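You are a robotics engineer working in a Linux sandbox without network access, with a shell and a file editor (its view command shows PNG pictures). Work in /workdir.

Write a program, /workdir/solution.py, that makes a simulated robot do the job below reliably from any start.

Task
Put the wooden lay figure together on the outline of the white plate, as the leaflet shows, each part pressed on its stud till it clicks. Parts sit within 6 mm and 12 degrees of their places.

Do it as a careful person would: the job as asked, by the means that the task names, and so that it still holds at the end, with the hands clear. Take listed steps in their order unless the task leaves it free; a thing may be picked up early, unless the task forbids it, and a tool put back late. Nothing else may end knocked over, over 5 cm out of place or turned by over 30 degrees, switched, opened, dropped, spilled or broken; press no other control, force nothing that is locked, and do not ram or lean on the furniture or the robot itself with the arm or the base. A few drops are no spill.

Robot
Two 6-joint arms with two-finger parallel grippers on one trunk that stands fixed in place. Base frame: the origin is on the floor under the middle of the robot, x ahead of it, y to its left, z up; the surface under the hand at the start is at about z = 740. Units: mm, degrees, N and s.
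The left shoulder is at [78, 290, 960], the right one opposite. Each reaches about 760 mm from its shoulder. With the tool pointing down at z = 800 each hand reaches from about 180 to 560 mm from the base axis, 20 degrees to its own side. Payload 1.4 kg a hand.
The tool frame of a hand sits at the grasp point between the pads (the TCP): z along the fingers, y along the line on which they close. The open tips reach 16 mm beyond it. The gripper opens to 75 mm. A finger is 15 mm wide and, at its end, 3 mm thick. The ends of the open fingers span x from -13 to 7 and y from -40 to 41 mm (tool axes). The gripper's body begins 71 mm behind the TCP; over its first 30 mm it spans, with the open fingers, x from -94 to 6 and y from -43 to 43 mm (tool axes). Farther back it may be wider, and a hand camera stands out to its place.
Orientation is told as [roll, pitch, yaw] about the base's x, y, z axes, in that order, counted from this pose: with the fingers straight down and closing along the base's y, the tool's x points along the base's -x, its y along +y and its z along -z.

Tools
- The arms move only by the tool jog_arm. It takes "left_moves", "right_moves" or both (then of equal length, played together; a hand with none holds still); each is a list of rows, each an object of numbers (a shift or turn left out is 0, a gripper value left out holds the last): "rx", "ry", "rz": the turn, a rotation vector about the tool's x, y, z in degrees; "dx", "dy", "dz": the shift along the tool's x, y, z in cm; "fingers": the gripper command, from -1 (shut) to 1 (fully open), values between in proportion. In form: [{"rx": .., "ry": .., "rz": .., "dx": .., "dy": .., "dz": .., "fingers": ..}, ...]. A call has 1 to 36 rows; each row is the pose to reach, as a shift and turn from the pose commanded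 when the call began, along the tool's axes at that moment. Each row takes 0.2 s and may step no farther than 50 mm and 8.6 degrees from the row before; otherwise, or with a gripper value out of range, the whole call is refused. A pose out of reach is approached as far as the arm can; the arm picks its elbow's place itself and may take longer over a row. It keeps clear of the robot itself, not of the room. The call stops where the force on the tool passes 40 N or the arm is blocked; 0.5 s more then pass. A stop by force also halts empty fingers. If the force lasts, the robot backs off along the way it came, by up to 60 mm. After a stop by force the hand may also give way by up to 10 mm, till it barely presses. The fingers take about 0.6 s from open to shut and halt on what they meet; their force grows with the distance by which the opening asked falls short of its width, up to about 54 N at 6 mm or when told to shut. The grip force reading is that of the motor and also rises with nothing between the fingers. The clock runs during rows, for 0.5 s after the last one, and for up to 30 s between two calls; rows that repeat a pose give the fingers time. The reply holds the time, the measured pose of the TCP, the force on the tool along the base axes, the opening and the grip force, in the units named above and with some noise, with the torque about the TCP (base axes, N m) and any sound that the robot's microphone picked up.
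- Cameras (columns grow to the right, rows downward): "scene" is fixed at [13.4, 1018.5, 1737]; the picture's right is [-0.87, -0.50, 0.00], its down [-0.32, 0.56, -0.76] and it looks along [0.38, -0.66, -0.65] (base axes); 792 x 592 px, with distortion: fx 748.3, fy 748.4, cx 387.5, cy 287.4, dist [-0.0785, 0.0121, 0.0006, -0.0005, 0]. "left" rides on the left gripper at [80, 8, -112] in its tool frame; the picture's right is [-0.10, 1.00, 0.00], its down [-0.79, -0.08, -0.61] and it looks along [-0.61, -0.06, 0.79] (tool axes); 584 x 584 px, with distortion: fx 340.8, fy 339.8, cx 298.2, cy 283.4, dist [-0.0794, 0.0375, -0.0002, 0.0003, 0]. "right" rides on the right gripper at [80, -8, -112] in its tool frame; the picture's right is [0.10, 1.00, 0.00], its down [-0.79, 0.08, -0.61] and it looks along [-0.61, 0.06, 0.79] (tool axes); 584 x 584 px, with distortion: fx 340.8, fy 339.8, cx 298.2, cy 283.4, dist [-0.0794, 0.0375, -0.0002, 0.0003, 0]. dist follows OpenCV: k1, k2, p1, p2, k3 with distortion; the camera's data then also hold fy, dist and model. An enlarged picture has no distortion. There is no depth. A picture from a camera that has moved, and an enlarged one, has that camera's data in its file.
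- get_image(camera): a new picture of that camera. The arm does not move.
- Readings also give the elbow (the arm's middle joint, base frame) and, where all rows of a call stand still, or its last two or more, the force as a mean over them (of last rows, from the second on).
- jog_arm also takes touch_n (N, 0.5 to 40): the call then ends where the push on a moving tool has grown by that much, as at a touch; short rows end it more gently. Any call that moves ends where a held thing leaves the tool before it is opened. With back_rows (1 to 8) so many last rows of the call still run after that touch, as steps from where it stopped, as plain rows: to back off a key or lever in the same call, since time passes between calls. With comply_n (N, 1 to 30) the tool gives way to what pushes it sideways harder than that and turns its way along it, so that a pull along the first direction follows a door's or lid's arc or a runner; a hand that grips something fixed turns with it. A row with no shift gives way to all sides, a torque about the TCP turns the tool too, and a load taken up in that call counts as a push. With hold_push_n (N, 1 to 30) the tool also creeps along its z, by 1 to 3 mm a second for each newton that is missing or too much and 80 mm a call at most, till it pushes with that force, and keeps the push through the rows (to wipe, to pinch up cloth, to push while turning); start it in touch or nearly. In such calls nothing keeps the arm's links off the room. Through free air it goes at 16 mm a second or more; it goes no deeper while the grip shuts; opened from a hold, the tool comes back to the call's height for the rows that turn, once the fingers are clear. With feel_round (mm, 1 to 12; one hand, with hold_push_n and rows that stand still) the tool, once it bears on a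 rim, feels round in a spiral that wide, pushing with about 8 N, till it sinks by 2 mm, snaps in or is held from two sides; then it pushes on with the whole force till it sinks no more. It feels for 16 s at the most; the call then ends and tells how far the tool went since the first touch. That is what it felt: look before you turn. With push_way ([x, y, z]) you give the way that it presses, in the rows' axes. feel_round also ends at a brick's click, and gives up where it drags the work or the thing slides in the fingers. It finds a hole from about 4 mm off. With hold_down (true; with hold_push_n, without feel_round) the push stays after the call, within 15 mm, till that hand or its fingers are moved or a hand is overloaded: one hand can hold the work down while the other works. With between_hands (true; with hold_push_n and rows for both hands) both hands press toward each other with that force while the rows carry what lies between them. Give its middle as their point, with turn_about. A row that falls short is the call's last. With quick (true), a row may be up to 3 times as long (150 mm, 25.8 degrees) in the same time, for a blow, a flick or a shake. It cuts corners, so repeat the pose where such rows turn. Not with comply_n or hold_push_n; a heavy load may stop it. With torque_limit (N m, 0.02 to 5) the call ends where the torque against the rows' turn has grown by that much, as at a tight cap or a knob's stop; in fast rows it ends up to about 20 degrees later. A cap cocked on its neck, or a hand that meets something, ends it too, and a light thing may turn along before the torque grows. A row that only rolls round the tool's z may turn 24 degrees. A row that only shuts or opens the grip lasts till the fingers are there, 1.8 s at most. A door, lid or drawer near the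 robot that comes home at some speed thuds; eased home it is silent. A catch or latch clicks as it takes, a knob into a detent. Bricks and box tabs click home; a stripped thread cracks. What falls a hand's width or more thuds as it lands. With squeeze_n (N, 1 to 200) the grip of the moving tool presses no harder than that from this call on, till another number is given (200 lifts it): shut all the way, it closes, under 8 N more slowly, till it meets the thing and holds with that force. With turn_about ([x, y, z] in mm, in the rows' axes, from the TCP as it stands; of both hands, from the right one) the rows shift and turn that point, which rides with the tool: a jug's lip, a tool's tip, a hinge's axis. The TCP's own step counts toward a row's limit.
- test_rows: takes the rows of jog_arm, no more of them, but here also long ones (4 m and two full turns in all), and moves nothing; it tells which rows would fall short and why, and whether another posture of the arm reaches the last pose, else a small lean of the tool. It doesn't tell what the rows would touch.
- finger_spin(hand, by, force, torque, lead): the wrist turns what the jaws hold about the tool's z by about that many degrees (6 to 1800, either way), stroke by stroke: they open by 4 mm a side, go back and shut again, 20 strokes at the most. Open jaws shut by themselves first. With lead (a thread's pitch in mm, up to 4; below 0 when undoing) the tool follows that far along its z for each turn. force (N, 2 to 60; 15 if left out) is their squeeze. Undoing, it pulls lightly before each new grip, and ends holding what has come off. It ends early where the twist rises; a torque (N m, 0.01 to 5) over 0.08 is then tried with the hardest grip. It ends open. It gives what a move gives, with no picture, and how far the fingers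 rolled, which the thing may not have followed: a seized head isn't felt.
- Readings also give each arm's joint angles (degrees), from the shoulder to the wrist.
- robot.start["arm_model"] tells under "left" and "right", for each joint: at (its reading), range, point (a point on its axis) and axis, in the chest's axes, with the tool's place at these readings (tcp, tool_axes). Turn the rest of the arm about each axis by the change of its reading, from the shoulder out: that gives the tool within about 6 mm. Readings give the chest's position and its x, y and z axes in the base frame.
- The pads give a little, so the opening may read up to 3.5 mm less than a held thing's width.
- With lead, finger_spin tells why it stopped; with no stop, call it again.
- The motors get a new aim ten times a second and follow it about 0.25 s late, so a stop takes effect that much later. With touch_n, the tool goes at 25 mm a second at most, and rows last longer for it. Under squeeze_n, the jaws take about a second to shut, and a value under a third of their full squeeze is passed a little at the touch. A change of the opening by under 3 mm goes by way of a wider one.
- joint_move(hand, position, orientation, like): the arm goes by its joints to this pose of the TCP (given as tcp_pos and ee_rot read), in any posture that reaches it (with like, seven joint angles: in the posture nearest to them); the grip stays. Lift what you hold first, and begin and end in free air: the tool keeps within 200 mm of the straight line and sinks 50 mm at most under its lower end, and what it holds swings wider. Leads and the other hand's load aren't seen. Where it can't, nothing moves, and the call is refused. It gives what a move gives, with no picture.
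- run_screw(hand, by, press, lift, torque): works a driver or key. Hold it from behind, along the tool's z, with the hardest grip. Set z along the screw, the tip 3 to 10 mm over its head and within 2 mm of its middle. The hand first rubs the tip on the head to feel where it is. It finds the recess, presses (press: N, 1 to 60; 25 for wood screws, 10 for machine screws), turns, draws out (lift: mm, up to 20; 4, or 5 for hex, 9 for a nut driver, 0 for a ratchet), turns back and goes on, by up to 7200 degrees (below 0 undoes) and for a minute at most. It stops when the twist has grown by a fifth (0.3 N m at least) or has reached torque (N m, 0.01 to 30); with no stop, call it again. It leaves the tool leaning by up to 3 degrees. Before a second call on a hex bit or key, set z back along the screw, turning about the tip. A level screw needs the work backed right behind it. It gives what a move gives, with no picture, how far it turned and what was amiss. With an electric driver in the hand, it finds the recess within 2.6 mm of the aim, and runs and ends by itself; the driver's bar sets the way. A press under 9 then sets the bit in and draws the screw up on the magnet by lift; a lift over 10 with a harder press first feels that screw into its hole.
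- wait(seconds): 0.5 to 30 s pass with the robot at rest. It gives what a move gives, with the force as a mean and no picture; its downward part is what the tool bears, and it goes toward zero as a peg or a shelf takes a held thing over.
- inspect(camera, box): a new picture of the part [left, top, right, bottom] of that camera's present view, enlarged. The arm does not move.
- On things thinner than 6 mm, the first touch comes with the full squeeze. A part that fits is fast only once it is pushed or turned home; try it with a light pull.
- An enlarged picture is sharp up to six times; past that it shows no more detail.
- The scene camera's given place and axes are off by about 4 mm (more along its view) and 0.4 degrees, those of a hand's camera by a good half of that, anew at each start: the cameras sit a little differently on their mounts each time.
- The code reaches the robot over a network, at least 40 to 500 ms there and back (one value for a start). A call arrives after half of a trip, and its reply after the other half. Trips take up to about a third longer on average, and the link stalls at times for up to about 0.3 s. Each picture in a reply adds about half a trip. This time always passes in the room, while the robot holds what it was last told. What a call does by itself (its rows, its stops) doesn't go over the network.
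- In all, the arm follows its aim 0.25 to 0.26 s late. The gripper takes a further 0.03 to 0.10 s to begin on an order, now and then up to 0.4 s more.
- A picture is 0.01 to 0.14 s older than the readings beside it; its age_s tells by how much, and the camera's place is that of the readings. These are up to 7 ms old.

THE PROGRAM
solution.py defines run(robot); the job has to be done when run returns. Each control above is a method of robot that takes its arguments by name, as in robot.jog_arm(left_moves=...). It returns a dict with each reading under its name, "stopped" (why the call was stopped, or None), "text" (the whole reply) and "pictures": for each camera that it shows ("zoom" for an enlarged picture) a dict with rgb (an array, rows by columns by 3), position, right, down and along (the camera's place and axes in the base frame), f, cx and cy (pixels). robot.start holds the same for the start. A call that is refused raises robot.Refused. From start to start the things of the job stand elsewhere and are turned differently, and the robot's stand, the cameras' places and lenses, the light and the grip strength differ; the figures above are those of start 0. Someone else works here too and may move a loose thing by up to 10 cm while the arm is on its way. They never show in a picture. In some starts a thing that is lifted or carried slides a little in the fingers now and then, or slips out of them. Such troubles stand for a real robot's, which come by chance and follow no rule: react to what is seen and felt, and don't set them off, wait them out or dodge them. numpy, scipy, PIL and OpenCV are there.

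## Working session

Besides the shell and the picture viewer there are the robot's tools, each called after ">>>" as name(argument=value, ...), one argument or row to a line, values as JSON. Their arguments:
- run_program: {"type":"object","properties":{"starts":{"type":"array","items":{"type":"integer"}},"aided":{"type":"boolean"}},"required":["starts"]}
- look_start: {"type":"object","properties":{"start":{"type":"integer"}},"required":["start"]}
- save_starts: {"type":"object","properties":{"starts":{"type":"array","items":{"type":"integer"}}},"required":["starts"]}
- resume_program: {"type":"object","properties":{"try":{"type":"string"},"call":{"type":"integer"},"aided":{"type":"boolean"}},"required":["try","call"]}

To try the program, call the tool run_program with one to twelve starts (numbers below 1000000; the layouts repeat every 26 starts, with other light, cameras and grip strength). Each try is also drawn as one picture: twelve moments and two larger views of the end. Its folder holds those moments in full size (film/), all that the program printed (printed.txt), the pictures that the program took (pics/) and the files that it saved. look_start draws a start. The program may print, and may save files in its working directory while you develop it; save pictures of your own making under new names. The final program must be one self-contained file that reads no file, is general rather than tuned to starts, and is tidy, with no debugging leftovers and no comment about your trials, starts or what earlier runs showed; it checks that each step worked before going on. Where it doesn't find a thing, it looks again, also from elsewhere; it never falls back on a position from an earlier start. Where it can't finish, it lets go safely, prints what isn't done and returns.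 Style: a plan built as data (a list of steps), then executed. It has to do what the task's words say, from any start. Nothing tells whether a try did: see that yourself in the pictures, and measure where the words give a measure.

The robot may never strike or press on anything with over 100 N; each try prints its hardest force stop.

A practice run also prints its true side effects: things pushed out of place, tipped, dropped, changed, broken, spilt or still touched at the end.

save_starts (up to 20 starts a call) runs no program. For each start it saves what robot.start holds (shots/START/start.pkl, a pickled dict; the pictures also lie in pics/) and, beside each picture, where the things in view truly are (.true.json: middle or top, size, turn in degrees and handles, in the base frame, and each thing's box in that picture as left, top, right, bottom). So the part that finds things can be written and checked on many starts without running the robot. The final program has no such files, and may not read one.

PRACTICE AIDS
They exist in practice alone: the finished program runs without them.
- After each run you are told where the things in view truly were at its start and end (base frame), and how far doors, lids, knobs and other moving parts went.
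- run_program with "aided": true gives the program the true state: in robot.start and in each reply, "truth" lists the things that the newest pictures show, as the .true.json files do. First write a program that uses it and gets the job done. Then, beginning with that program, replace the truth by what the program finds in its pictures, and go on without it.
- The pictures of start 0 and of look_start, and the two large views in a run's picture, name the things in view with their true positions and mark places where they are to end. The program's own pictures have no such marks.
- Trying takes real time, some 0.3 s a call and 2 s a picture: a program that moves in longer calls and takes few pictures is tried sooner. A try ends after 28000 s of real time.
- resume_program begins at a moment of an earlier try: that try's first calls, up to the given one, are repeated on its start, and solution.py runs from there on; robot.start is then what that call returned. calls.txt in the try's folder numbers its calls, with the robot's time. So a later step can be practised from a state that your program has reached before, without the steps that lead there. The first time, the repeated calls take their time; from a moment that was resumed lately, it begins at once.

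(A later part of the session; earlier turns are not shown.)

```bash
cd /workdir; cat src/f_plate.py src/g_sight.py src/h_grasp.py
```

```text
# ------------------------------------------------------------------------------------------ finding the plate


def plate_guesses(view, count=3):
    """Likely poses of the plate: its printed figure is matched to the picture as seen from above."""
    cell, origin = 4., np.array([150., -550])
    grid = np.stack(np.meshgrid(np.arange(200), np.arange(275)), -1) * cell + origin
    pixels = view.project(np.concatenate([grid, np.full((275, 200, 1), PLATE_TOP)], -1))
    grey = cv2.remap(view.image(1.).min(2), pixels.astype(np.float32), None, cv2.INTER_LINEAR)
    white = np.percentile(grey[view.inside(pixels)], 98)
    above = np.clip((grey / white - .6) / .35, 0, 1).astype(np.float32)

    def bands(picture):
        return cv2.GaussianBlur(picture, (0, 0), 1) - .85 * cv2.GaussianBlur(picture, (0, 0), 4)

    above, guesses = cv2.copyMakeBorder(bands(above), *[70] * 4, cv2.BORDER_CONSTANT), []
    for angle in range(-180, 180, 3):
        drawing = np.zeros((141, 141), np.float32)
        for figure, shade in [(np.c_[PLATE_CORNERS, np.zeros(4)], 1.)] + [(f, .6) for f in PLATE.figures]:
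            corners = (figure @ turn(Z * angle).T)[:, :2] / cell + 70
            cv2.fillPoly(drawing, [(corners * 16).astype(np.int32)], shade, shift=4)
        _, score, _, at = cv2.minMaxLoc(cv2.matchTemplate(above, bands(drawing), cv2.TM_CCORR))
        guesses.append((score, level_pose(*(origin + cell * np.array(at)), PLATE_TOP, angle)))
    best = []
    for _, T in sorted(guesses, key=lambda g: -g[0]):
        if all(gap(T, other)[0] > 20 or gap(T, other)[1] > 8 for other in best):
            best.append(T)
    return best[:count]


def fit_plate(views, sigma):
    fits = [view.fit([(PLATE, HERE)], T, sigma, (8, 6, 4, 3, 2, 2))
            for view in views for T in plate_guesses(view)]
    return max(fits, key=lambda fit: fit.share)


def disc(radius):
    span = np.arange(-int(radius), int(radius) + 1)
    return (np.hypot(*np.meshgrid(span, span)) <= radius + .45).astype(np.uint8)


def from_above(view, picture, points):
    """The picture's values at a grid of points; not a number where the camera can't see them."""
    local = apply(inv(view.T), points)
    pixels = view.pixels(local).astype(np.float32)
    values = cv2.remap(np.where(view.blocked(), np.nan, picture).astype(np.float32), pixels, None, cv2.INTER_LINEAR)
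    return np.where(view.inside(pixels) & (local[..., 2] > 30), values, np.nan)


class Bench:
    """The board that the plate lies on and the table's near edge, in the frame of the plate as it lay at first."""

    def __init__(self, views, plate):
        self.frame = plate
        xs, ys = np.arange(-760, 760, 2.), np.arange(-480, 300, 2.)

        def step(cue, z, axis, band, allowed, rising):
            """Where the cue changes most along one axis, taken over a band of the other."""
            layers = np.array([from_above(view, cue(view), self.grid(xs, ys, z)) for view in views])
            layers, places = (layers[:, band], xs) if axis == 0 else (np.swapaxes(layers, 1, 2)[:, band], ys)
            steps = np.ma.masked_invalid(layers[..., 2:] - layers[..., :-2]).reshape(-1, len(places) - 2) * rising
            evidence = steps.clip(-.1, .1).filled(0).sum(0) / (steps.count(0) + 30)
            return places[1:-1][np.where(allowed[1:-1], evidence, -1).argmax()]

        (x0, y0), (x1, y1) = PLATE_CORNERS[0], PLATE_CORNERS[2]
        abreast = (ys > y0 - 60) & (ys < y1 - 10)
        left = step(View.shade, BOARD_TOP, 0, abreast, xs < x0 - 20, -1)
        right = step(View.shade, BOARD_TOP, 0, abreast, xs > x1 + 20, 1)
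        width = (xs > left) & (xs < right)
        front = step(View.shade, TABLE_TOP, 1, width, ys < y0 - 15, -1)
        back = step(View.shade, BOARD_TOP, 1, width & ((xs < x0 - 15) | (xs > x1 + 15)), (ys > y1 - 10) & (ys < y1 + 100), 1)
        self.low, self.high = np.array([left, front]), np.array([right, back])
        self.edge = step(View.warmth, TABLE_TOP, 1, width, ys < front - 14, -1)

    def grid(self, xs, ys, z):
        return apply(self.frame, np.stack(np.broadcast_arrays(xs, ys[:, None], z - PLATE_TOP), -1))

    def outside(self, points, plate):
        """How far the points lie outside the board, and outside the plate (below 0: inside)."""
        boxes = (self.frame, self.low, self.high), (plate, PLATE_CORNERS[0], PLATE_CORNERS[2])
        plans = [(apply(inv(T), points)[..., :2], low, high) for T, low, high in boxes]
        return [np.maximum(low - xy, xy - high).max(-1) for xy, low, high in plans]

    def level(self, points, plate):
        off_board, off_plate = self.outside(points, plate)
        return np.where(off_plate < 0, PLATE_TOP, np.where(off_board < 0, BOARD_TOP, TABLE_TOP))

    def flat_under(self, points, plate, margin):
        """Whether all the points stand over one level, clear of its edges."""
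        sides = [(d.max(-1) < -margin, d.min(-1) > margin) for d in self.outside(points, plate)]
        return sides[1][0] | sides[1][1] & (sides[0][0] | sides[0][1])

    def rested(self, part, T, plate):
        corners = apply(T, part.corners)
        return shifted(T, Z * (self.level(corners, plate) - corners[:, 2]).max())

    def clutter(self, view, plate):
        """The pixels that may be of wood without being a part: the floor and the sides of board and plate."""
        far = [[x, y, TABLE_TOP - PLATE_TOP] for x in (-1500, 1500) for y in (self.edge + 2, self.edge - 900)]
        pieces = [apply(self.frame, far)]
        for T, low, high, top in ((self.frame, self.low, self.high, -9), (plate, PLATE_CORNERS[0], PLATE_CORNERS[2], 0)):
            corners = np.array([low, [high[0], low[1]], high, [low[0], high[1]]])
            for a, b in zip(corners, np.roll(corners, -1, 0)):
                out = np.cross([*unit(b - a), 0], Z)[:2]
                if (apply(inv(T), view.T[:3, 3])[:2] - a) @ out > 0:
                    pieces.append(apply(T, prism([a - 2 * out, a + 2 * out, b - 2 * out, b + 2 * out], top - 9, top)))
        return view.painted(pieces)


# ------------------------------------------------------------------------------------------ finding the parts

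WARM = .13  # wood and the bag are warmer in colour than table, board and plate by more than this
UPRIGHT = [(0, 0)]
ASKEW = [(28, 0), (-28, 0), (0, 20), (0, -20), (90, 0), (-90, 0), (140, 0), (-140, 0), (180, 0)]  # roll and pitch


def unexplained(view, bench, plate, known, split=False):
    """The middles of warm patches of a part's size that none of the known things accounts for."""
    xs, ys = np.arange(bench.low[0] - 260, bench.high[0] + 260, 1.5), np.arange(bench.edge - 15, bench.high[1] + 130, 1.5)
    grid = bench.grid(xs, ys, BOARD_TOP + 6)
    taken = bench.clutter(view, plate) | view.painted([p for shape, T in known for p in shape.pieces(T, 3)])
    warmth = from_above(view, np.where(taken, np.nan, view.warmth()), grid)
    if np.isnan(warmth).all():
        return []
    warm = (warmth - np.nanpercentile(warmth, 40) > WARM).astype(np.uint8)
    warm = cv2.morphologyEx(cv2.morphologyEx(warm, cv2.MORPH_CLOSE, disc(2)), cv2.MORPH_OPEN, disc(1))
    warm = cv2.morphologyEx(warm | cv2.morphologyEx(warm, cv2.MORPH_CLOSE, disc(7)) & np.isnan(warmth), cv2.MORPH_OPEN, disc(2))
    if split:
        bulk = cv2.dilate(cv2.morphologyEx(warm, cv2.MORPH_OPEN, disc(12)), disc(2))
        warm = cv2.morphologyEx(warm & ~bulk, cv2.MORPH_OPEN, disc(3))
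    count, labels, stats, middles = cv2.connectedComponentsWithStats(warm)
    return [grid[int(middles[i, 1]), int(middles[i, 0])] for i in range(1, count)
            if 110 < stats[i, 4] * 1.5 ** 2 < 7500 and stats[i, 2:4].max() * 1.5 < 190]


class Patch:
    """A warm patch in an enlarged picture, at about a pixel to the mm, and the parts that it could be."""

    def __init__(self, view, spot, bench, plate, known):
        self.view, self.bench, self.plate, self.known = view, bench, plate, known
        self.scale = apply(inv(view.T), spot)[2] / view.f
        vague = bench.clutter(view, plate) | view.blocked() | view.painted([p for s, T in known for p in s.pieces(T, 1)])
        chroma = self.shrunk(-np.diff(view.tone, axis=2))
        self.vague = self.shrunk(vague.astype(np.float32)) > .3
        if not self.vague.all():
            chroma -= np.percentile(chroma[~self.vague], 35, axis=0)
        warm = (chroma @ WARMTH > WARM) & ~self.vague
        warm = cv2.morphologyEx(warm.astype(np.uint8), cv2.MORPH_CLOSE, disc(2))
        warm = cv2.morphologyEx(warm, cv2.MORPH_OPEN, disc(2))
        bridged = warm | (cv2.morphologyEx(warm, cv2.MORPH_CLOSE, disc(8)) & self.vague)
        count, labels = cv2.connectedComponents(bridged)
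        rows, columns = np.nonzero(warm)
        away = norm(np.c_[columns, rows] - view.project(spot) * self.scale, axis=1)
        self.area = 0
        if (away < 30).any():
            votes = np.bincount(labels[rows, columns], np.exp(-away / 8), count)
            self.own = (labels == votes.argmax()) & (away.min() < 30) & (bridged > 0)
            self.own &= norm(np.stack(np.indices(warm.shape)[::-1], -1) - view.project(spot) * self.scale, axis=-1) < 75
            self.area = self.own.sum()
            self.image = np.where(self.own, 1, np.where(self.vague, .35, 0)).astype(np.float32)
            self.points = view.on_level(np.argwhere(self.own)[:, ::-1] / self.scale, spot[2])
            red, yellow = np.median(chroma[self.own & (warm > 0)], axis=0)
            hue = np.degrees(np.arctan2(yellow, red))
            self.colours = [c for c, fits in (("red", red > .55), ("dark", hue < 46 and red < .7), ("pale", hue > 38)) if fits]
            self.spot = spot if self.area > 3500 else self.points.mean(0)

    def shrunk(self, picture):
        return cv2.resize(picture, None, fx=self.scale, fy=self.scale, interpolation=cv2.INTER_AREA)

    def match(self, part, T, slide=14):
        """How well the part's silhouette fits the patch, and its pose where it fits best."""
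        pixels = [self.view.project(p) * self.scale for p in part.pieces(T)]
        low, high = np.vstack(pixels).min(0).astype(int) - 6, np.vstack(pixels).max(0).astype(int) + 7
        inside = np.zeros((high - low)[::-1], np.uint8)
        for piece in pixels:
            cv2.fillConvexPoly(inside, cv2.convexHull(((piece - low - .5) * 8).astype(np.int32)), 1, shift=3)
        around = cv2.dilate(inside, disc(4)) - inside
        stencil = inside * (1 / inside.sum() + .5 / max(self.area, inside.sum())) - around / around.sum()
        window = cv2.warpAffine(self.image, np.c_[np.eye(2), slide - low], tuple(high - low + 2 * slide), borderValue=.35)
        _, score, _, at = cv2.minMaxLoc(cv2.matchTemplate(window, stencil.astype(np.float32), cv2.TM_CCORR))
        middle = apply(T, part.middle)
        aim = self.view.on_level(self.view.project(middle) + (np.array(at) - slide) / self.scale, middle[2])
        return score / 1.5, shifted(T, aim - middle)

    def placed(self, part, R, middle):
        """The part at rest in this attitude, where the line of sight to that middle puts it."""
        T = pose(R, middle - R @ part.middle)
        for _ in range(2):
            height = apply(self.bench.rested(part, T, self.plate), part.middle)[2]
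            T = pose(R, self.view.on_level(self.view.project(middle), height) - R @ part.middle)
        return T

    def guesses(self, parts, attitudes):
        spreads, axes = np.linalg.eigh(np.cov(self.points[:, :2].T))
        axis, length = np.degrees(np.arctan2(axes[1, 1], axes[0, 1])), np.ptp(self.points[:, :2] @ axes[:, 1])
        slim = spreads[1] > 2.6 * spreads[0] and self.area < 3500
        angles = axis + (np.add.outer([0, 180], [-12, 0, 12]).ravel() if slim else np.arange(0, 360, 20))
        found = []
        for part in parts:
            if length < 1.5 * part.radius - 22:
                continue
            for roll, pitch in attitudes:
                R = turn(pitch * Y) @ turn(roll * X)
                middle = apply(self.placed(part, R, self.spot), part.middle)
                poses = pose(turn(np.outer(angles, Z)) @ R)
                tries = [self.match(part, shifted(T, middle - apply(T, part.middle))) for T in poses]
                for k in np.argsort([-score for score, _ in tries])[:2]:
                    found.append((tries[k][0], part, tries[k][1], (roll, pitch) == (0, 0)))
        return sorted(found, key=lambda f: -f[0])

    def refined(self, part, T, upright):
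        middle = apply(T, part.middle)
        _, T = max((self.match(part, turned_about(middle, turn(a * Z)) @ T, 4) for a in (-8, -4, 0, 4, 8)), key=lambda m: m[0])
        T = self.placed(part, T[:3, :3], apply(T, part.middle))
        flat = upright and self.bench.flat_under(apply(T, part.corners), self.plate, 2)
        fit = self.view.fit([(part, HERE)], T, (1, 1, 10, 6, 6, 2) if flat else (14, 14, 14, 6, 6, 3),
                            (16, 12, 8, 6, 4, 4, 3, 2, 2), others=self.known)
        fit.score = (fit.share + self.match(part, fit.T, 0)[0]) / 2
        return fit

    def recognise(self, names):
        """The best fit of each likely part."""
        parts = [PARTS[name] for name in names if self.area > 150 and PARTS[name].colour in self.colours]
        fits = {}
        for attitudes, most in ((UPRIGHT, 5), (ASKEW, 9)) if parts else ():
            guesses = self.guesses(parts, attitudes)
            for score, part, T, upright in guesses[:most]:
                if score > max(guesses[0][0] - .15, .4):
                    fit = self.refined(part, T, upright)
                    if part.name not in fits or fit.score > fits[part.name].score:
                        fits[part.name] = fit
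            if any(fit.share > .72 and fit.score > .78 for fit in fits.values()):
                break
        return fits


# ------------------------------------------------------------------------------------------- choosing grasps

ROOMS = np.array([0, 1, 2, 3.5, 5, 8])  # free room round the fingers
ROOM_COST = np.array([np.inf, 6, 2.5, 1, .3, 0])
GAPS = np.array([2.5, 4.5, 8])  # between each finger and the part when the gripper is opened for it
LEANS = np.array([-38, -30, -20, -10, 0, 10, 20, 30, 40, 50])  # about the closing line; above 0 the camera goes down
SEAT_ROLLS = np.array([0, -4, 4, -7, 7])  # an eye still slips over its stud when rolled this much, which adds reach
REGRASP_COST = 7.
OVERTURNED = 42.  # a part that is tilted by more is turned upright by passing it from hand to hand
MEETING_POINT = np.array([370., 0, 900])


class Relief:
    """The heights of things, mm by mm, and how much room points have above them."""

    def __init__(self, low, high, floor):
        self.low = np.array(low)
        self.heights = np.full((np.array(high) - self.low)[::-1], floor, np.float32)

    def cells(self, points):
        columns, rows = np.moveaxis((points[..., :2] - self.low + .5).astype(int), -1, 0)
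        return rows.clip(0, self.heights.shape[0] - 1), columns.clip(0, self.heights.shape[1] - 1)

    def add_slab(self, corners):
        mask = cv2.fillConvexPoly(np.zeros(self.heights.shape, np.uint8), np.c_[self.cells(corners)[::-1]].astype(np.int32), 1)
        np.maximum(self.heights, corners[0, 2], out=self.heights, where=mask > 0)

    def add(self, shape, T):
        points = apply(T, shape.skin)
        np.maximum.at(self.heights, self.cells(points), points[:, 2].astype(np.float32))

    @cached_property
    def widened(self):
        return [cv2.dilate(self.heights, disc(room)) for room in ROOMS[1:]]

    def room(self, points, above=1.2):
        """For each set of points, which of ROOMS is free round all of them."""
        cells = self.cells(points)
        return sum((points[..., 2] - above > heights[cells]).all(-1) for heights in self.widened)


def relief_of(bench, plate, things):
    relief = Relief((100, -950), (1150, 950), TABLE_TOP)

    def slab(T, low, high, z):
        relief.add_slab(apply(T, np.array([[*low, z], [high[0], low[1], z], [*high, z], [low[0], high[1], z]])))

    slab(bench.frame, bench.low, bench.high, BOARD_TOP - PLATE_TOP)
    slab(plate, PLATE_CORNERS[0], PLATE_CORNERS[2], 0)
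    for back in range(0, 100, 20):  # the leaflet stands behind the plate and leans back
        slab(bench.frame, (PLATE_CORNERS[0, 0], bench.high[1] + 18 + back), (PLATE_CORNERS[2, 0], 400), 30 + 2.6 * back)
    for shape, T in things:
        relief.add(shape, T)
    return relief


def pinch(at, yaw, lean):
    """The tool with its lowest tip at the height of a point, and the end of its pads centred on it."""
    R = turn(yaw * Z) @ turn(-lean * Y) @ DOWN
    edges = np.array([[FINGER[0, 1], 0, FINGER[0, 0]], [FINGER[1, 1], 0, FINGER[1, 0]], [FINGER[1, 2], 0, FINGER[1, 0]],
                      [FINGER[0, 2], 0, FINGER[0, 0]]], float)
    rim = along(edges, .5)[0] @ R.T
    end = rim[rim[:, 2] < rim[:, 2].min() + 4.5]
    return pose(R, np.array(at) - [*(end[:, :2].min(0) + end[:, :2].max(0)) / 2, end[:, 2].min()])


@dataclass
class Grasps:
    T: np.ndarray  # the tool in the part's frame
    width: np.ndarray
    cost: np.ndarray
    seat_cost: np.ndarray  # on top of that, for pressing the part on with this grasp
    points: np.ndarray  # of the gripper, for each of GAPS
    room: np.ndarray  # that the part itself leaves, for each of GAPS

    def __getitem__(self, k):
        return Grasps(*(field[k] for field in vars(self).values()))

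    @staticmethod
    def of(shape, rows, T=HERE, floor=0.):
        """Grasps from rows of pose, width and costs, on a shape that lies at the pose T."""
        points = np.array([[apply(row[0], gripper_points(min(round(row[1] + 2 * g, 1), FULL_OPENING))) for g in GAPS]
                           for row in rows], np.float32)
        own = Relief(T[:2, 3].astype(int) - 160, T[:2, 3].astype(int) + 160, floor)
        own.add(shape, T)
        return Grasps(*map(np.array, zip(*rows)), points, own.room(apply(T, points)))

    @staticmethod
    def held(load, shorts):
        """A grasp as it has turned out, with the part let go so much short of its place."""
        grasps = Grasps.of(load.part, [(shifted(load.tool, short * Z), load.width + 1.5, short, load.seat_cost) for short in shorts])
        grasps.room[:] = [2, 3, 3]
        return grasps

    @staticmethod
    def at(shape, sites, T=HERE, floor=0.):
        """The grasps that the shape leaves room for.  A site: point, yaw, width, cost and cost for seating."""
        rows = [(inv(T) @ pinch(at, yaw + flip, lean), width, cost + (lean / 30) ** 2, seat + (max(lean - 15, 0) / 15) ** 2)
                for at, yaw, width, cost, seat in sites for flip in (0, 180) for lean in LEANS]
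        grasps = Grasps.of(shape, rows, T, floor)
        return grasps[grasps.room.max(1) > 0]

    def rate(self, arm, T, relief):
        """The cost of each grasp on the part at the pose T, and the opening to come with."""
        cost, opening = reach_cost(arm.slack(T @ self.T)), np.zeros(len(self.T))
        k = np.flatnonzero(np.isfinite(cost))
        rooms = np.minimum(relief.room(apply(T, self.points[k])), self.room[k])
        cost[k] += ROOM_COST[rooms.max(1)]
        opening[k] = np.minimum(self.width[k] + 2 * GAPS[rooms.argmax(1)], FULL_OPENING)
        return cost, opening

    def rate_seat(self, arm, T, relief):
        """The cost of pressing the part on at the pose T with each grasp, the roll to do it at, and the opening to let go with."""
        seats = np.array([T @ seat_roll(roll) for roll in SEAT_ROLLS])
        tools = seats[:, None] @ self.T
        costs = 2 * reach_cost(np.minimum(arm.slack(tools), arm.slack(shifted(tools, 20 * Z))) - 1) + (SEAT_ROLLS[:, None] / 2.5) ** 2
        best, cost, rooms = costs.argmin(0), costs.min(0) + self.seat_cost, np.zeros((len(self.T), 2), int)
        k = np.flatnonzero(np.isfinite(cost))
        rooms[k] = relief.room(apply(seats[best[k], None], self.points[k, :2]))
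        return cost + .7 * ROOM_COST[rooms[:, 0]], SEAT_ROLLS[best], self.width + 2 * np.where(rooms[:, 1] > 1, GAPS[1], GAPS[0])

    def rate_beside(self, held, width):
        """The cost of each grasp while the other gripper, that wide, holds the part at the pose held."""
        opening = round(width + 2 * GAPS[1])
        coming = np.concatenate([self.points[:, 1], self.points[:, 1] - 15 * self.T[:, None, :3, 2]], 1)
        room = outside_gripper(apply(inv(held), coming), opening)
        for own in np.unique(self.width[room > 2].round()):
            k = np.flatnonzero((self.width.round() == own) & (room > 2))
            room[k] = np.minimum(room[k], outside_gripper(apply(inv(self.T[k]) @ held, gripper_points(opening)), own + 2 * GAPS[1]))
        return np.where(room > 2, self.cost + ROOM_COST[self.room[:, 1]] + (8 - room).clip(0), np.inf)


def seat_roll(roll):
    return turned_about(EYE_BOTTOM * Z, turn(roll * X))


def reach_cost(slack):
    return np.where(slack > 2.5, (17 - slack).clip(0) ** 2 / 25, np.inf)


@lru_cache(maxsize=None)
def grasps_of(part):
    """Where an upright part can be held: across its body, by its eye, a lug or a stud, or lengthwise."""
    never, sites = np.inf, []
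    if part.kind == "pelvis":
        sites += [((6, 0, z), 0, 54, extra, 0) for z, extra in ((3.5, 0), (7, 1))]
    else:
        xs, widths = part.plan[:8:-1].T
        slopes = np.abs(np.gradient(widths, xs))
        for k in {widths[:7].argmax(), *(i for i in (2, 4, 6) if slopes[i] < .22)}:
            width = 2 * np.interp(xs[k] + np.array([-4, 0, 4]), xs, widths).max()
            sites += [((xs[k], 0, z), 0, width, 8 * slopes[k] + extra, xs[k] / 25) for z, extra in ((3, 0), (6, 1.2), (9, 4))]
        sites += [((0, 0, 9.4), yaw, 2 * LUG_RADIUS, 2 + abs(yaw) / 20, .5) for yaw in (-30, -15, 0, 15, 30)]
        far = part.length + LUG_RADIUS * bool(part.studs)
        if far + LUG_RADIUS < 62 and len(part.studs) < 2:
            sites.append((((far - LUG_RADIUS) / 2, 0, 3), 90, far + LUG_RADIUS, 3, never))
    for x, y, _ in part.studs:
        towards = np.degrees(np.arctan2(y, x - part.middle[0]))
        sites += [((x, y, 2.6), towards + yaw, 2 * LUG_RADIUS, 3 + abs(yaw) / 20, never) for yaw in (-30, 0, 30)]
        sites += [((x, y, 9.2), towards + yaw, 2 * STUD_RADIUS, 6, never) for yaw in range(-90, 90, 30)]
    return Grasps.at(part, sites)


def grasps_overturned(part, T):
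    """Grasps from above on a part that lies on its side or its back, across its body, its eye or a lug."""
    points, sites = apply(T, part.skin), []
    floor, first, last = points[:, 2].min(), part.plan[:, 0].min(), part.plan[:, 0].max()
    places = [([x, 0, 8.5], 0) for x in np.linspace(first, last, 7)[2:6]] + [([x, y, 4], 2) for x, y, _ in part.studs]
    places += [([0, 0, 11.5], 2)] * (part.kind != "pelvis")
    ways = [way for way in T[:3, 1:3].T if abs(way[2]) < .8]
    for way in ways[:1] if abs(T[2, 0]) < .3 else ways:
        yaw = np.degrees(np.arctan2(way[1], way[0])) - 90
        for place, cost in places:
            x, y, z = apply(T, place)
            top = points[norm(points[:, :2] - [x, y], axis=1) < 6, 2].max()
            frame = level_pose(x, y, max(floor + 3.5, z - 6, top - 18), yaw)
            local = apply(inv(frame), points)
            across = local[(np.abs(local[:, 0]) < 7) & (local[:, 2] > 0), 1]
            if np.ptp(across) < 64:
                sites.append((apply(frame, Y * (across.min() + across.max()) / 2), yaw, np.ptp(across), cost, np.inf))
    return Grasps.at(part, sites, T, floor)


def apart(arm, tool):
    """Where a hand comes from to meet the other one."""
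    return shifted(tool @ pose(p=-70 * Z), 60 * SIDE[arm.hand] * Y)


def meeting_pose(part, giver, held, taker, grasps):
    """Where the part can best be passed to one of the taker's grasps: the cost, the part's pose and that grasp's index."""
    turns = Rotation.random(1500, random_state=0).as_matrix()
    poses = pose(turns, MEETING_POINT - turns @ part.middle)

    def cost_for(arm, grasp):
        tools = poses @ grasp
        back = apart(arm, tools)
        wrist = SIDE[arm.hand] * apply(tools, [-HAND_OFFSET, 0, -HAND_LENGTH])[:, 1]
        low = apply(tools, gripper_points(FULL_OPENING)[::3])[..., 2].min(1)
        cost = reach_cost(.7 * np.minimum(arm.slack(tools), arm.slack(back))) + (170 - wrist).clip(0) / 40
        return np.where((wrist > 70) & (low > PLATE_TOP + 45), cost, np.inf)

    costs = cost_for(giver, held) + np.array([cost_for(taker, G) + cost for G, cost in zip(grasps.T, grasps.cost)])
    k, i = np.unravel_index(costs.argmin(), costs.shape)
    return costs[k, i], poses[i], k


def free_spots(part, bench, plate, things, keep_free=None):
    """Poses in which the part could lie flat and clear of the rest, and a cost for each.

    With keep_free, a later pose of the plate, they are off the plate and off its way there.
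    """
    taken = Relief((100, -950), (1150, 950), 0)
    for shape, T in [(PLATE, plate)] + things:
        taken.add(shape, T)
    for share in np.linspace(0, 1, 4) if keep_free is not None else ():
        taken.add_slab(apply(blend(plate, keep_free, share), np.c_[PLATE_CORNERS, np.zeros(4)]))
    distance = cv2.distanceTransform((taken.heights == 0).astype(np.uint8), cv2.DIST_L2, 3)
    middles = bench.grid(np.arange(bench.low[0] - 110, bench.high[0] + 110, 21.), np.arange(bench.low[1] + 15, bench.high[1] - 10, 17.),
                         PLATE_TOP).reshape(-1, 3)
    middles = middles[distance[taken.cells(middles)] > 20]
    turns = turn(np.outer(np.arange(0, 360, 22.5), Z))
    poses = pose(turns, middles[:, None] - turns @ (part.middle * [1, 1, 0])).reshape(-1, 4, 4)
    flat = part.corners[:, :2]
    rim = apply(poses, along(np.c_[flat[ConvexHull(flat).vertices[::4]]] @ np.eye(2, 3), 12)[0])
    room = distance[taken.cells(rim)].min(1)
    good = (room > 13) & bench.flat_under(rim, plate, 7) & (apply(inv(bench.frame), rim)[..., 1].min(1) > bench.edge + 45)
    poses[:, 2, 3] = bench.level(rim[:, 0], plate)
    return poses[good], (32 - room[good]).clip(0) / 8


def best_spot(spots, relief, first, second):
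    """The cheapest spot to put a part on with one of the first grasps, for taking it up with one of the second.

    Each of the two is a list of arm, grasps and their costs.  Gives the total cost, the spot, and the first
    grasp as its arm, index and opening.
    """
    poses, bound = spots[0], spots[1].copy()
    for choices in (first, second) if second else (first,):
        bound += np.min([(costs + reach_cost(arm.slack(poses[:, None] @ grasps.T))).min(1) for arm, grasps, costs in choices], axis=0)
    best = np.inf, None, None
    for k in np.argsort(bound)[:120]:
        if bound[k] >= best[0] - .3:
            break
        total, chosen = spots[1][k], []
        for choices in (first, second) if second else (first,):
            rated = [(arm, costs, *grasps.rate(arm, poses[k], relief)) for arm, grasps, costs in choices]
            arm, costs, extra, opening = min(rated, key=lambda r: (r[1] + r[2]).min())
            i = (costs + extra).argmin()
            total += costs[i] + extra[i]
            chosen.append((arm, i, opening[i]))
        if total < best[0]:
            best = total, poses[k], chosen[0]
    return best


def shortlist(arms, grasps, costs, most=36):
    """For each arm that has any, its cheapest grasps with their costs."""
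    picks = [np.argsort(c)[:min(most, np.isfinite(c).sum())] for c in costs]
    return [(arm, grasps[k], c[k]) for arm, c, k in zip(arms, costs, picks) if len(k)]
```

```bash
cd /workdir; cat src/i_world.py src/j_hands.py
```

```text
# ------------------------------------------------------------------------------- keeping track of the things

CARRY_HEIGHT = PLATE_TOP + 40  # of the lowest point of the gripper and its load
FLAT, ASLANT, IN_HAND = (1, 1, 8, 5, 5, 2), (10, 10, 10, 5, 5, 3), (5, 5, 5, 3, 3, 3)  # how freely a fit may move a part


class Setback(Exception):
    """A move didn't come off; a fresh look may mend it."""


@dataclass
class Load:
    part: Part
    tool: np.ndarray  # in the part's frame
    width: float  # between the fingers
    seat_cost: float

    def at(self, arm):
        return arm.tool @ inv(self.tool)


class World:
    """The arms, and what is known of the plate and the parts."""

    def __init__(self, robot):
        self.robot, self.belief, self.sounds = robot, Belief(), []
        self.arms = [Arm(robot, hand, self.belief, self.sounds) for hand in SIDE]
        self.bench = self.busy = None
        self.loose = {}  # poses of the loose parts
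        self.placed = {}  # poses of the parts of the figure, in the plate's frame
        self.load = None  # in the busy hand

    @property
    def plate(self):
        return self.belief.plate

    def things(self, but=None):
        poses = {name: self.plate @ T for name, T in self.placed.items()} | self.loose
        return [(PARTS[name], T) for name, T in poses.items() if name != but]

    def relief(self, but=None):
        return relief_of(self.bench, self.plate, [(PLATE, self.plate)] + self.things(but))

    def arm_near(self, point):
        return self.arms[int(point[1] < 0)]

    def travel(self, arm, goal, opening=None):
        """Goes up, across and down to the goal, with the other arm out of the way."""
        if self.busy not in (None, arm):
            self.park(self.busy)
        self.busy = arm
        if arm.slack(goal) < -1:
            raise Setback(f"a place is out of the {arm.hand} arm's reach")
        points = gripper_points(FULL_OPENING)
        if self.load:
            points = np.vstack([points, apply(inv(self.load.tool), self.load.part.corners[::10])])
        clear = max([CARRY_HEIGHT] + [apply(T, part.corners)[:, 2].max() + 15 for part, T in self.things()])

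        def lowest(T):
            return apply(T, points)[:, 2].min()

        def at_height(T, height):
            moved = shifted(T, Z * (max(height, clear) - lowest(T)))
            return moved if lowest(T) < clear or arm.slack(moved) > 3 else T

        start, end = (at_height(T, lowest(T)) for T in (arm.tool, goal))
        across = arm.swing(start, end)
        shares = np.linspace(0, 1, len(across) + 1)[1:]
        heights = lowest(start) + shares * (lowest(end) - lowest(start))
        relief = relief_of(self.bench, self.plate, []) if self.bench else None
        for back in range(0, 200, 30):
            path = [at_height(shifted(T, -back * np.sin(np.pi * s) * X), h) for T, s, h in zip(across, shares, heights)]
            if relief is None or len(path) < 2 or relief.room(apply(np.array(path[:-1]), points)).min() == len(ROOMS) - 1:
                break
        rise = [start, start] if gap(start, arm.tool)[0] > 3 else []
        fall = [end, goal] if gap(end, goal)[0] > 3 else []
        if not arm.line(*rise, *path, *fall, pace=46, opening=opening, after=len(rise)):
            raise Setback(f"the {arm.hand} arm was stopped on its way")

    def park(self, arm):
        self.busy = arm
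        self.travel(arm, pose(DOWN, [250, 450 * SIDE[arm.hand], 960]))
        self.busy = None

    def sight_plate(self, arm, view, reach, doubt=0.):
        """Learns from where plate and figure show in the view, up to reach mm from where they should."""
        plate = self.plate
        group = [(PLATE, HERE)] + [(PARTS[name], T) for name, T in self.placed.items()]
        options = dict(pivot=apply(inv(plate), arm.tool[:3, 3]), others=[(PARTS[n], T) for n, T in self.loose.items()])
        sigma, pixels = (4, 4, 4, 12, 12, 12), reach * view.f / max(view.T[2, 3] - PLATE_TOP, 80)
        fit = view.fit(group, plate, sigma, (12, 8, 6, 4, 3, 2), **options) if reach <= 6 else None
        if fit is None or fit.share < .68:
            fit = max(fit, view.search(group, plate, sigma, min(max(pixels, 24), 130), **options),
                      key=lambda f: f.share if f else -1)
        if fit.share < .55 or fit.seen < 120:
            return False
        if doubt:
            self.belief.place_plate(plate, doubt)
        arm.sight_plate(fit)
        view.T = arm.tool @ arm.camera
        return True

    def facing(self):
        """The yaw at which a hand's picture shows the plate's long side level."""
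        return (heading(self.plate) + 180) % 180 - 90

    def view_from_above(self, point, distance, arm=None, row=125):
        arm = arm or self.arm_near(point)
        self.travel(arm, arm.viewpoint(point, distance, self.facing(), row), None if self.load else FULL_OPENING)
        return arm

    def find_plate(self):
        def scene():
            height, width = self.robot.start["pictures"]["scene"]["rgb"].shape[:2]
            return View(self.robot.inspect(camera="scene", box=[0, 0, width, height])["pictures"]["zoom"])

        views = [scene()]
        for arm in self.arms:
            self.park(arm)
        fit = fit_plate(views + [scene()], (.01, .01, 3, 8, 8, .01))
        self.belief.place_plate(fit.T)
        for arm in self.arms:
            if fit.share < .4:
                self.travel(arm, arm.viewpoint(np.array([560, 60 * SIDE[arm.hand], PLATE_TOP]), 430, 0, 170))
                fit = fit_plate([arm.look()], (5, 5, 5, 20, 20, 20))
                self.belief.place_plate(fit.T, 25)
        if fit.share < .4:
            raise Setback("the plate is not to be seen")

    def calibrate(self, arm):
        """Looks at the plate from a few places to learn how the arm's readings are off."""
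        side, found, sightings = SIDE[arm.hand] * Y, False, 0
        for offset, distance, yaw in ((60, 300, 0), (130, 220, -30), (0, 230, -10), (90, 380, 10)):
            target = self.plate[:3, 3] + offset * side - 30 * X
            self.travel(arm, arm.viewpoint(target, distance, self.facing() + yaw * SIDE[arm.hand], 190), FULL_OPENING)
            found = found or arm.find_fingers()
            sightings += self.sight_plate(arm, arm.look(np.array([.1, 0, .9, .8]) * arm.lens[2]), 10 if sightings else 55)
            if found and sightings >= 2:
                return
        if sightings < 2:
            raise Setback(f"the {arm.hand} hand doesn't see the plate")

    def lookouts(self):
        """Arms and points to look at that cover the table round the plate."""
        middle = self.bench.frame[:3, 3] if self.bench else self.plate[:3, 3]
        return [(arm, middle + [ahead, aside * SIDE[arm.hand], -9]) for arm in self.arms
                for ahead, aside in ((-190, 60), (-190, 340), (30, 340))]

    def overview(self, arm, point, distance=430):
        self.view_from_above(point, distance, arm)
        self.sight_plate(arm, arm.look_at(apply(self.plate, np.c_[PLATE_CORNERS, np.zeros(4)]), 0), 6)
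        return arm.look()

    def survey(self):
        """Finds the board and all the loose parts."""
        views = [self.overview(arm, point) for arm, point in self.lookouts()]
        self.bench = self.bench or Bench(views, self.plate)
        self.loose = {}
        names = [name for name in PARTS if name not in self.placed]
        spots = [spot for view in views for spot in self.spots_in(view)]
        records, done = [], []
        for spot in sorted(spots, key=lambda s: (self.remote(s), s[1])):
            if len(self.loose) == len(names):
                break
            if any(norm(spot - other) < 14 for other in done) or any(
                    norm(apply(T, part.corners)[:, :2] - spot[:2], axis=1).min() < 13 for part, T in self.things()):
                continue
            done.append(spot)
            records.append(self.study(spot, names))
            scores = np.array([[record[n].score if n in record else 0 for n in names] for record in records])
            self.loose = {names[j]: records[i][names[j]].T for i, j in zip(*linear_sum_assignment(scores, maximize=True))
                          if scores[i, j] > .6 and records[i][names[j]].share > .45}

    def remote(self, point):
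        return self.bench.outside(point, self.plate)[0] > 65 and apply(inv(self.bench.frame), point)[1] > self.bench.high[1] + 65

    def spots_in(self, view, split=False):
        return unexplained(view, self.bench, self.plate, self.things(), split)

    def study(self, spot, names):
        """Looks closely at a spot and tells how well each of the named parts fits what lies there."""
        arm = self.busy
        if arm:
            f, centre, size = arm.lens
            camera = arm.tool @ arm.camera
            local, ray = apply(inv(camera), spot), spot - camera[:3, 3]
            column, row = (local[:2] / local[2] * f + centre) / size
            room = 50 * f / local[2] / size
        if not arm or not (room < column < 1 - room and room < row < .43 - room / 2 and unit(ray)[2] < -.72 and norm(ray) < 500):
            arm = self.view_from_above(spot + [0, 70, 0], 370)
        view = arm.look_at(spot + ring((0, 0), 62, 0, 8), 0)
        return Patch(view, spot, self.bench, self.plate, self.things()).recognise(names)

    def search(self, name, near):
        """Looks for a part that isn't where it was: near a point first, then everywhere."""
        self.loose.pop(name, None)
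        lookouts = [(None, near, 330), (None, near - 60 * X, 450)] + [(*lookout, 430) for lookout in self.lookouts()]
        for split in (False, True):
            tried = []
            for arm, point, distance in lookouts:
                view = self.overview(arm or self.arm_near(point), point, distance)
                spots = [s for s in self.spots_in(view, split) if not self.remote(s) or norm(s - near) < 110]
                for spot in sorted(spots, key=lambda s: norm(s - near)):
                    if sum(norm(spot - other) < 18 for other in tried) < 2:
                        tried.append(spot)
                        self.identify(spot)
                        if name in self.loose:
                            return
            if not split:
                self.survey()
                if name in self.loose:
                    return
        raise Setback(f"the {name} is not to be found")

    def identify(self, spot):
        """Takes note of the loose part at a spot, be it one that is missing or one that was moved there."""
        fits = self.study(spot, [name for name in PARTS if name not in self.placed])
        name = max(fits, key=lambda n: fits[n].score + .08 * (n not in self.loose), default=None)
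        if name and fits[name].score > (.72 if name in self.loose else .6) and fits[name].share > .45:
            self.loose[name] = fits[name].T

    def refit(self, view, name, T, reach):
        """The pose of a part that should lie within reach mm of T, or None."""
        part = PARTS[name]
        flat = tilt(T) < 4 and self.bench.flat_under(apply(T, part.corners), self.plate, 1)
        if flat:
            T = level_pose(*T[:2, 3], self.bench.level(T[:3, 3], self.plate), heading(T))
        pixels = reach * view.f / norm(T[:3, 3] - view.T[:3, 3])
        fit = view.search([(part, HERE)], T, FLAT if flat else ASLANT, min(pixels, 90), .62, others=self.things(name))
        return fit.T if fit.share > .48 and fit.seen > 40 else None

    def refit_load(self, arm, view):
        """Measures how the part sits in the hand, and keeps it from being taken for something behind it."""
        part, grasp = self.load.part, self.load.tool
        tool, pivot = view.T @ inv(arm.camera), apply(grasp, 10 * Z)
        T, group = tool @ inv(grasp), [(part, HERE)]
        fit = view.fit(group, T, IN_HAND, (12, 8, 6, 4, 3, 2, 2), pivot=pivot)
        turns = [0 * X] + [angle * axis for angle in (20, -20, 40, -40) for axis in (tool[:3, 1], T[:3, 0])]
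        for k, way in enumerate(turns):
            if fit.share > (.5 if k else .62):
                break
            other = view.search(group, turned_about(apply(T, pivot), turn(way)) @ T, np.multiply(IN_HAND, 2), 60, .62, pivot=pivot)
            fit = other if other.share > fit.share + .03 else fit
        if fit.share > .42:
            self.load.tool = inv(fit.T) @ tool
        view.blind.append((part, inv(self.load.tool @ arm.camera)))
        return fit.share > .42


# ------------------------------------------------------------------------------------------ handling the parts


class Hands(World):
    """Takes parts up, passes them from hand to hand and puts them down."""

    def __init__(self, robot):
        super().__init__(robot)
        self.misses = []  # names and tool poses, in the part's frame, of grasps that came to nothing

    def seat_of(self, name):
        """The part's place in the plate's frame: its eye on the stud as that stands, its far end on the outline."""
        part = PARTS[name]
        if part.parent not in self.placed:
            return part.seat
        eye = apply(self.placed[part.parent] @ inv(PARTS[part.parent].seat), part.seat[:3, 3])
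        way = apply(part.seat, part.length * X) - eye
        return level_pose(*eye[:2], 0, np.degrees(np.arctan2(way[1], way[0])))

    def seat_costs(self, name, grasps, later=None):
        """For each arm, the cost of seating the part with each grasp; later is the plate's pose by then."""
        plate, relief = self.plate, None
        if later is not None:
            before = list(PARTS.values())[:list(PARTS).index(name)]
            plate, relief = later, relief_of(self.bench, later, [(part, later @ part.seat) for part in before])
        relief = relief or self.relief(name)
        return [grasps.rate_seat(arm, plate @ self.seat_of(name), relief)[0] for arm in self.arms]

    def grasp_costs(self, name, grasps, T):
        """For each arm, the cost of each grasp on the part as it lies, and the opening to come with."""
        relief = self.relief(name)
        costs, openings = np.swapaxes([grasps.rate(arm, T, relief) for arm in self.arms], 0, 1)
        shy = sum(5 * (np.abs(grasps.T - G)[:, :3].max(1) < [.4, .4, .4, 6]).all(1) for n, G in self.misses if n == name)
        if not np.isfinite(costs).any():
            raise Setback(f"there is no way to grasp the {name}")
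        return costs + grasps.cost + shy, openings

    def put_down_plan(self, name, first, later=None, strays=()):
        """The best spot to put a part on with one of the first grasps, with a view to seating it from there."""
        part, relief = PARTS[name], self.relief(name)
        grasps = grasps_of(part)
        second = shortlist(self.arms, grasps, [grasps.cost + c for c in self.seat_costs(name, grasps, later)])
        poses, costs = free_spots(part, self.bench, self.plate, self.things(name), later)
        for stray in strays:
            costs = costs + 50 * (norm(apply(poses, part.middle) - stray, axis=1) < part.radius + 50)
        plan = best_spot((poses, costs), relief, first, second)
        if plan[1] is None:
            cost, *rest = best_spot((poses, costs + np.abs(poses[:, 1, 3]) / 40), relief, first, None)
            plan = cost + 100, *rest
        return plan

    def pick_plan(self, name, later=None):
        """The arm, the grasp and the opening to take a part up with, and whether to seat it with that grasp."""
        part, T = PARTS[name], self.loose[name]
        upright = tilt(T) < OVERTURNED
        grasps = grasps_of(part) if upright else grasps_overturned(part, T)
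        costs, openings = self.grasp_costs(name, grasps, T)
        onward = np.full(costs.shape, np.inf)
        if not upright:
            for k in np.argsort(costs.min(0))[:30]:
                onward[:, k] = min(grasps_of(part).rate_beside(grasps.T[k], grasps.width[k]).min(), 50)
        elif later is None:
            onward[:] = self.seat_costs(name, grasps)
        a, k = np.unravel_index((costs + onward).argmin(), costs.shape)
        direct = costs[a, k] + onward[a, k]
        if upright and direct > REGRASP_COST + 4:
            cost, _, chosen = self.put_down_plan(name, shortlist(self.arms, grasps, costs), later)
            if cost + REGRASP_COST < direct:
                a = self.arms.index(chosen[0])
                k = np.argsort(costs[a])[chosen[1]]
                return self.arms[a], grasps[k], openings[a, k], False
            if not np.isfinite(direct):
                raise Setback(f"there is nowhere to put the {name}")
        return self.arms[a], grasps[k], openings[a, k], upright

    def close_on(self, arm, name, T, grasp, opening):
        """Comes down on a part that has just been seen at the pose T and shuts the fingers on it."""
        target, up = T @ grasp.T, T[:3, 2] if tilt(T) < OVERTURNED else Z
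        arm.line(shifted(target, 24 * up), shifted(target, 20 * up), pace=8)
        arm.settle(shifted(target, 20 * up), np.clip((opening - grasp.width) / 8, .7, 1.6), FINGER_TIP * Z, 3)
        for _ in range(2):
            miss = apply(target, FINGER_TIP * Z) - apply(arm.tool, FINGER_TIP * Z)
            if norm(miss) < 1.5 or not arm.nudge(miss * (1 if norm(miss) > 10 else .7), pace=6):
                break
        short = (arm.tool[:3, 3] - target[:3, 3]) @ up
        if short < 3.5:
            arm.grip(0)
            if max(grasp.width - 7, 1.5) < arm.width < grasp.width + 5:
                return
            arm.grip(opening)
        self.misses.append((name, grasp.T))
        arm.nudge(35 * up)
        raise Setback(f"the grasp on the {name} missed")

    def pick(self, name, later=None):
        """Takes a part up, the right way up, and tells whether the grasp was chosen for seating it."""
        part = PARTS[name]
        for _ in range(5):
            if name not in self.loose:
                self.search(name, self.plate[:3, 3])
            arm, grasp, opening, direct = self.pick_plan(name, later)
            T = self.loose[name]
            self.travel(arm, shifted(T @ grasp.T, 36 * (T[:3, 2] if tilt(T) < OVERTURNED else Z)), opening)
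            seen = self.refit(arm.look_at(apply(T, part.corners), 30), name, T, 10)
            if seen is None:
                self.search(name, apply(T, part.middle))
                if gap(self.loose[name], T)[0] < 10:
                    self.misses.append((name, grasp.T))
                continue
            self.loose[name] = seen
            if gap(seen @ grasp.T, T @ grasp.T)[0] < 7 and gap(seen, T)[1] < 8:
                break
        else:
            raise Setback(f"the {name} doesn't show clearly")
        self.close_on(arm, name, seen, grasp, opening)
        self.load = Load(part, inv(self.loose.pop(name)) @ arm.tool, arm.width, grasp.seat_cost)
        arm.nudge(32 * Z, pace=12)
        if not self.look_at_load(arm)[1]:
            self.misses.append((name, grasp.T))
            arm.nudge(-30 * Z, pace=12)
            self.let_go(arm, opening, seen)
            raise Setback(f"the {name} doesn't show in the hand")
        if tilt(seen) >= OVERTURNED:
            self.hand_over(arm)
        return direct

    def look_at_load(self, arm, also=(), margin=30):
        """Makes sure that the load is still there; gives a view of it and of further points, and whether it shows."""
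        part = self.load.part
        if arm.width < max(self.load.width - 6, 1.5):
            self.load = None
            self.search(part.name, np.array([*arm.tool[:2, 3], BOARD_TOP]))
            raise Setback(f"the {part.name} slipped out of the fingers")
        view = arm.look_at(np.vstack([apply(self.load.at(arm), part.corners), *also]), margin)
        return view, self.refit_load(arm, view)

    def carry(self, arm, T, height):
        """Brings the load over the pose T and gives a view from there."""
        try:
            self.travel(arm, shifted(T @ self.load.tool, height * Z))
        finally:
            view, _ = self.look_at_load(arm, [apply(T, self.load.part.corners)] * bool(height), 50)
        return view

    def hand_over(self, giver):
        """Passes the load to the other hand, which takes it from its upper side."""
        part, taker = self.load.part, self.arms[giver is self.arms[0]]
        costs = grasps_of(part).rate_beside(self.load.tool, giver.width + 2)
        best = np.argsort(costs)[:16]
        grasps = replace(grasps_of(part)[best], cost=costs[best])
        cost, T, k = meeting_pose(part, giver, self.load.tool, taker, grasps)
        if not np.isfinite(cost):
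            raise Setback(f"the {part.name} can't be passed to the other hand")
        self.carry(giver, T, 0)
        grasp, T, empty = grasps[k], self.load.at(giver), taker
        opening, self.busy = grasp.width + 2 * GAPS[1], taker
        try:
            self.travel(taker, apart(taker, T @ grasp.T), opening)
            for back, reach in ((45, 70), (26, 30)):
                taker.line(T @ grasp.T @ pose(p=-back * Z), pace=20)
                view = taker.look_at(apply(T, part.corners), 40)
                fit = view.search([(part, HERE)], T, (3, 3, 3, 8, 8, 8), reach, .6,
                                  others=[(gripper_shape(round(giver.width)), T @ self.load.tool)])
                T = fit.T if fit.share > .4 else T
            if fit.share <= .4:
                raise Setback(f"the {part.name} doesn't show to the other hand")
            for back in (24, 0):
                taker.line(T @ grasp.T @ pose(p=-back * Z), pace=6)
                taker.nudge(.7 * (apply(T @ grasp.T, (FINGER_TIP - back) * Z) - apply(taker.tool, FINGER_TIP * Z)))
            taker.grip(0)
            if not max(grasp.width - 7, 1.5) < taker.width < grasp.width + 5:
                raise Setback(f"the other hand missed the {part.name}")
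            self.load, empty = Load(part, inv(T) @ taker.tool, taker.width, grasp.seat_cost), giver
        finally:
            empty.grip(empty.width + 2 * GAPS[1])
            empty.line(empty.tool @ pose(p=-45 * Z), apart(empty, empty.tool), pace=15)
            self.park(empty)
            self.busy = taker if empty is giver else giver
        self.look_at_load(taker)

    def let_go(self, arm, opening, T):
        """Opens, backs off and notes that the part lies about at T."""
        self.loose[self.load.part.name], self.load = T, None
        arm.grip(opening)
        arm.nudge(38 * Z, pace=12)

    def put_down(self, later=None):
        """Lays the load flat on a free spot from which it can be taken up for seating."""
        arm, part, strays = self.busy, self.load.part, []
        for _ in range(3):
            held = Grasps.held(self.load, (0, 1.5, 3))
            _, spot, chosen = self.put_down_plan(part.name, [(arm, held, held.cost)], later, strays)
            if spot is None:
                return self.unload()
            outline = apply(spot, part.corners)[:, :2]
            found = [s for s in self.spots_in(self.carry(arm, spot, 32)) if norm(outline - s[:2], axis=1).min() < 20]
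            if not found:
                break
            strays += found
        target = shifted(spot @ self.load.tool, held.cost[chosen[1]] * Z)
        arm.line(shifted(target, 10 * Z), shifted(target, -1.5 * Z), pace=8)
        T = self.load.at(arm)
        self.let_go(arm, chosen[2], level_pose(*T[:2, 3], spot[2, 3], heading(T)))
        seen = self.refit(arm.look_at(apply(spot, part.corners), 30), part.name, self.loose[part.name], 8)
        if seen is None:
            self.search(part.name, apply(spot, part.middle))
        else:
            self.loose[part.name] = seen

    def unload(self):
        """Lays the load down in whatever attitude it has with the fingers pointing down."""
        arm, part = self.busy, self.load.part
        spots, costs = free_spots(part, self.bench, self.plate, self.things())
        points = np.vstack([gripper_points(FULL_OPENING), apply(inv(self.load.tool), part.corners)])
        tools = spots @ pose(DOWN, [*part.middle[:2], points[:, 2].max() + 2])
        tool = tools[(3 * costs + reach_cost(arm.slack(tools) - 10) + norm(tools[:, :2, 3] - WORK_POINT[:2], axis=1) / 100).argmin()]
        self.travel(arm, shifted(tool, 30 * Z))
        arm.line(tool, pace=8)
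        self.let_go(arm, self.load.width + 2 * GAPS[2], self.load.at(arm))
        self.search(part.name, tool[:3, 3])
```

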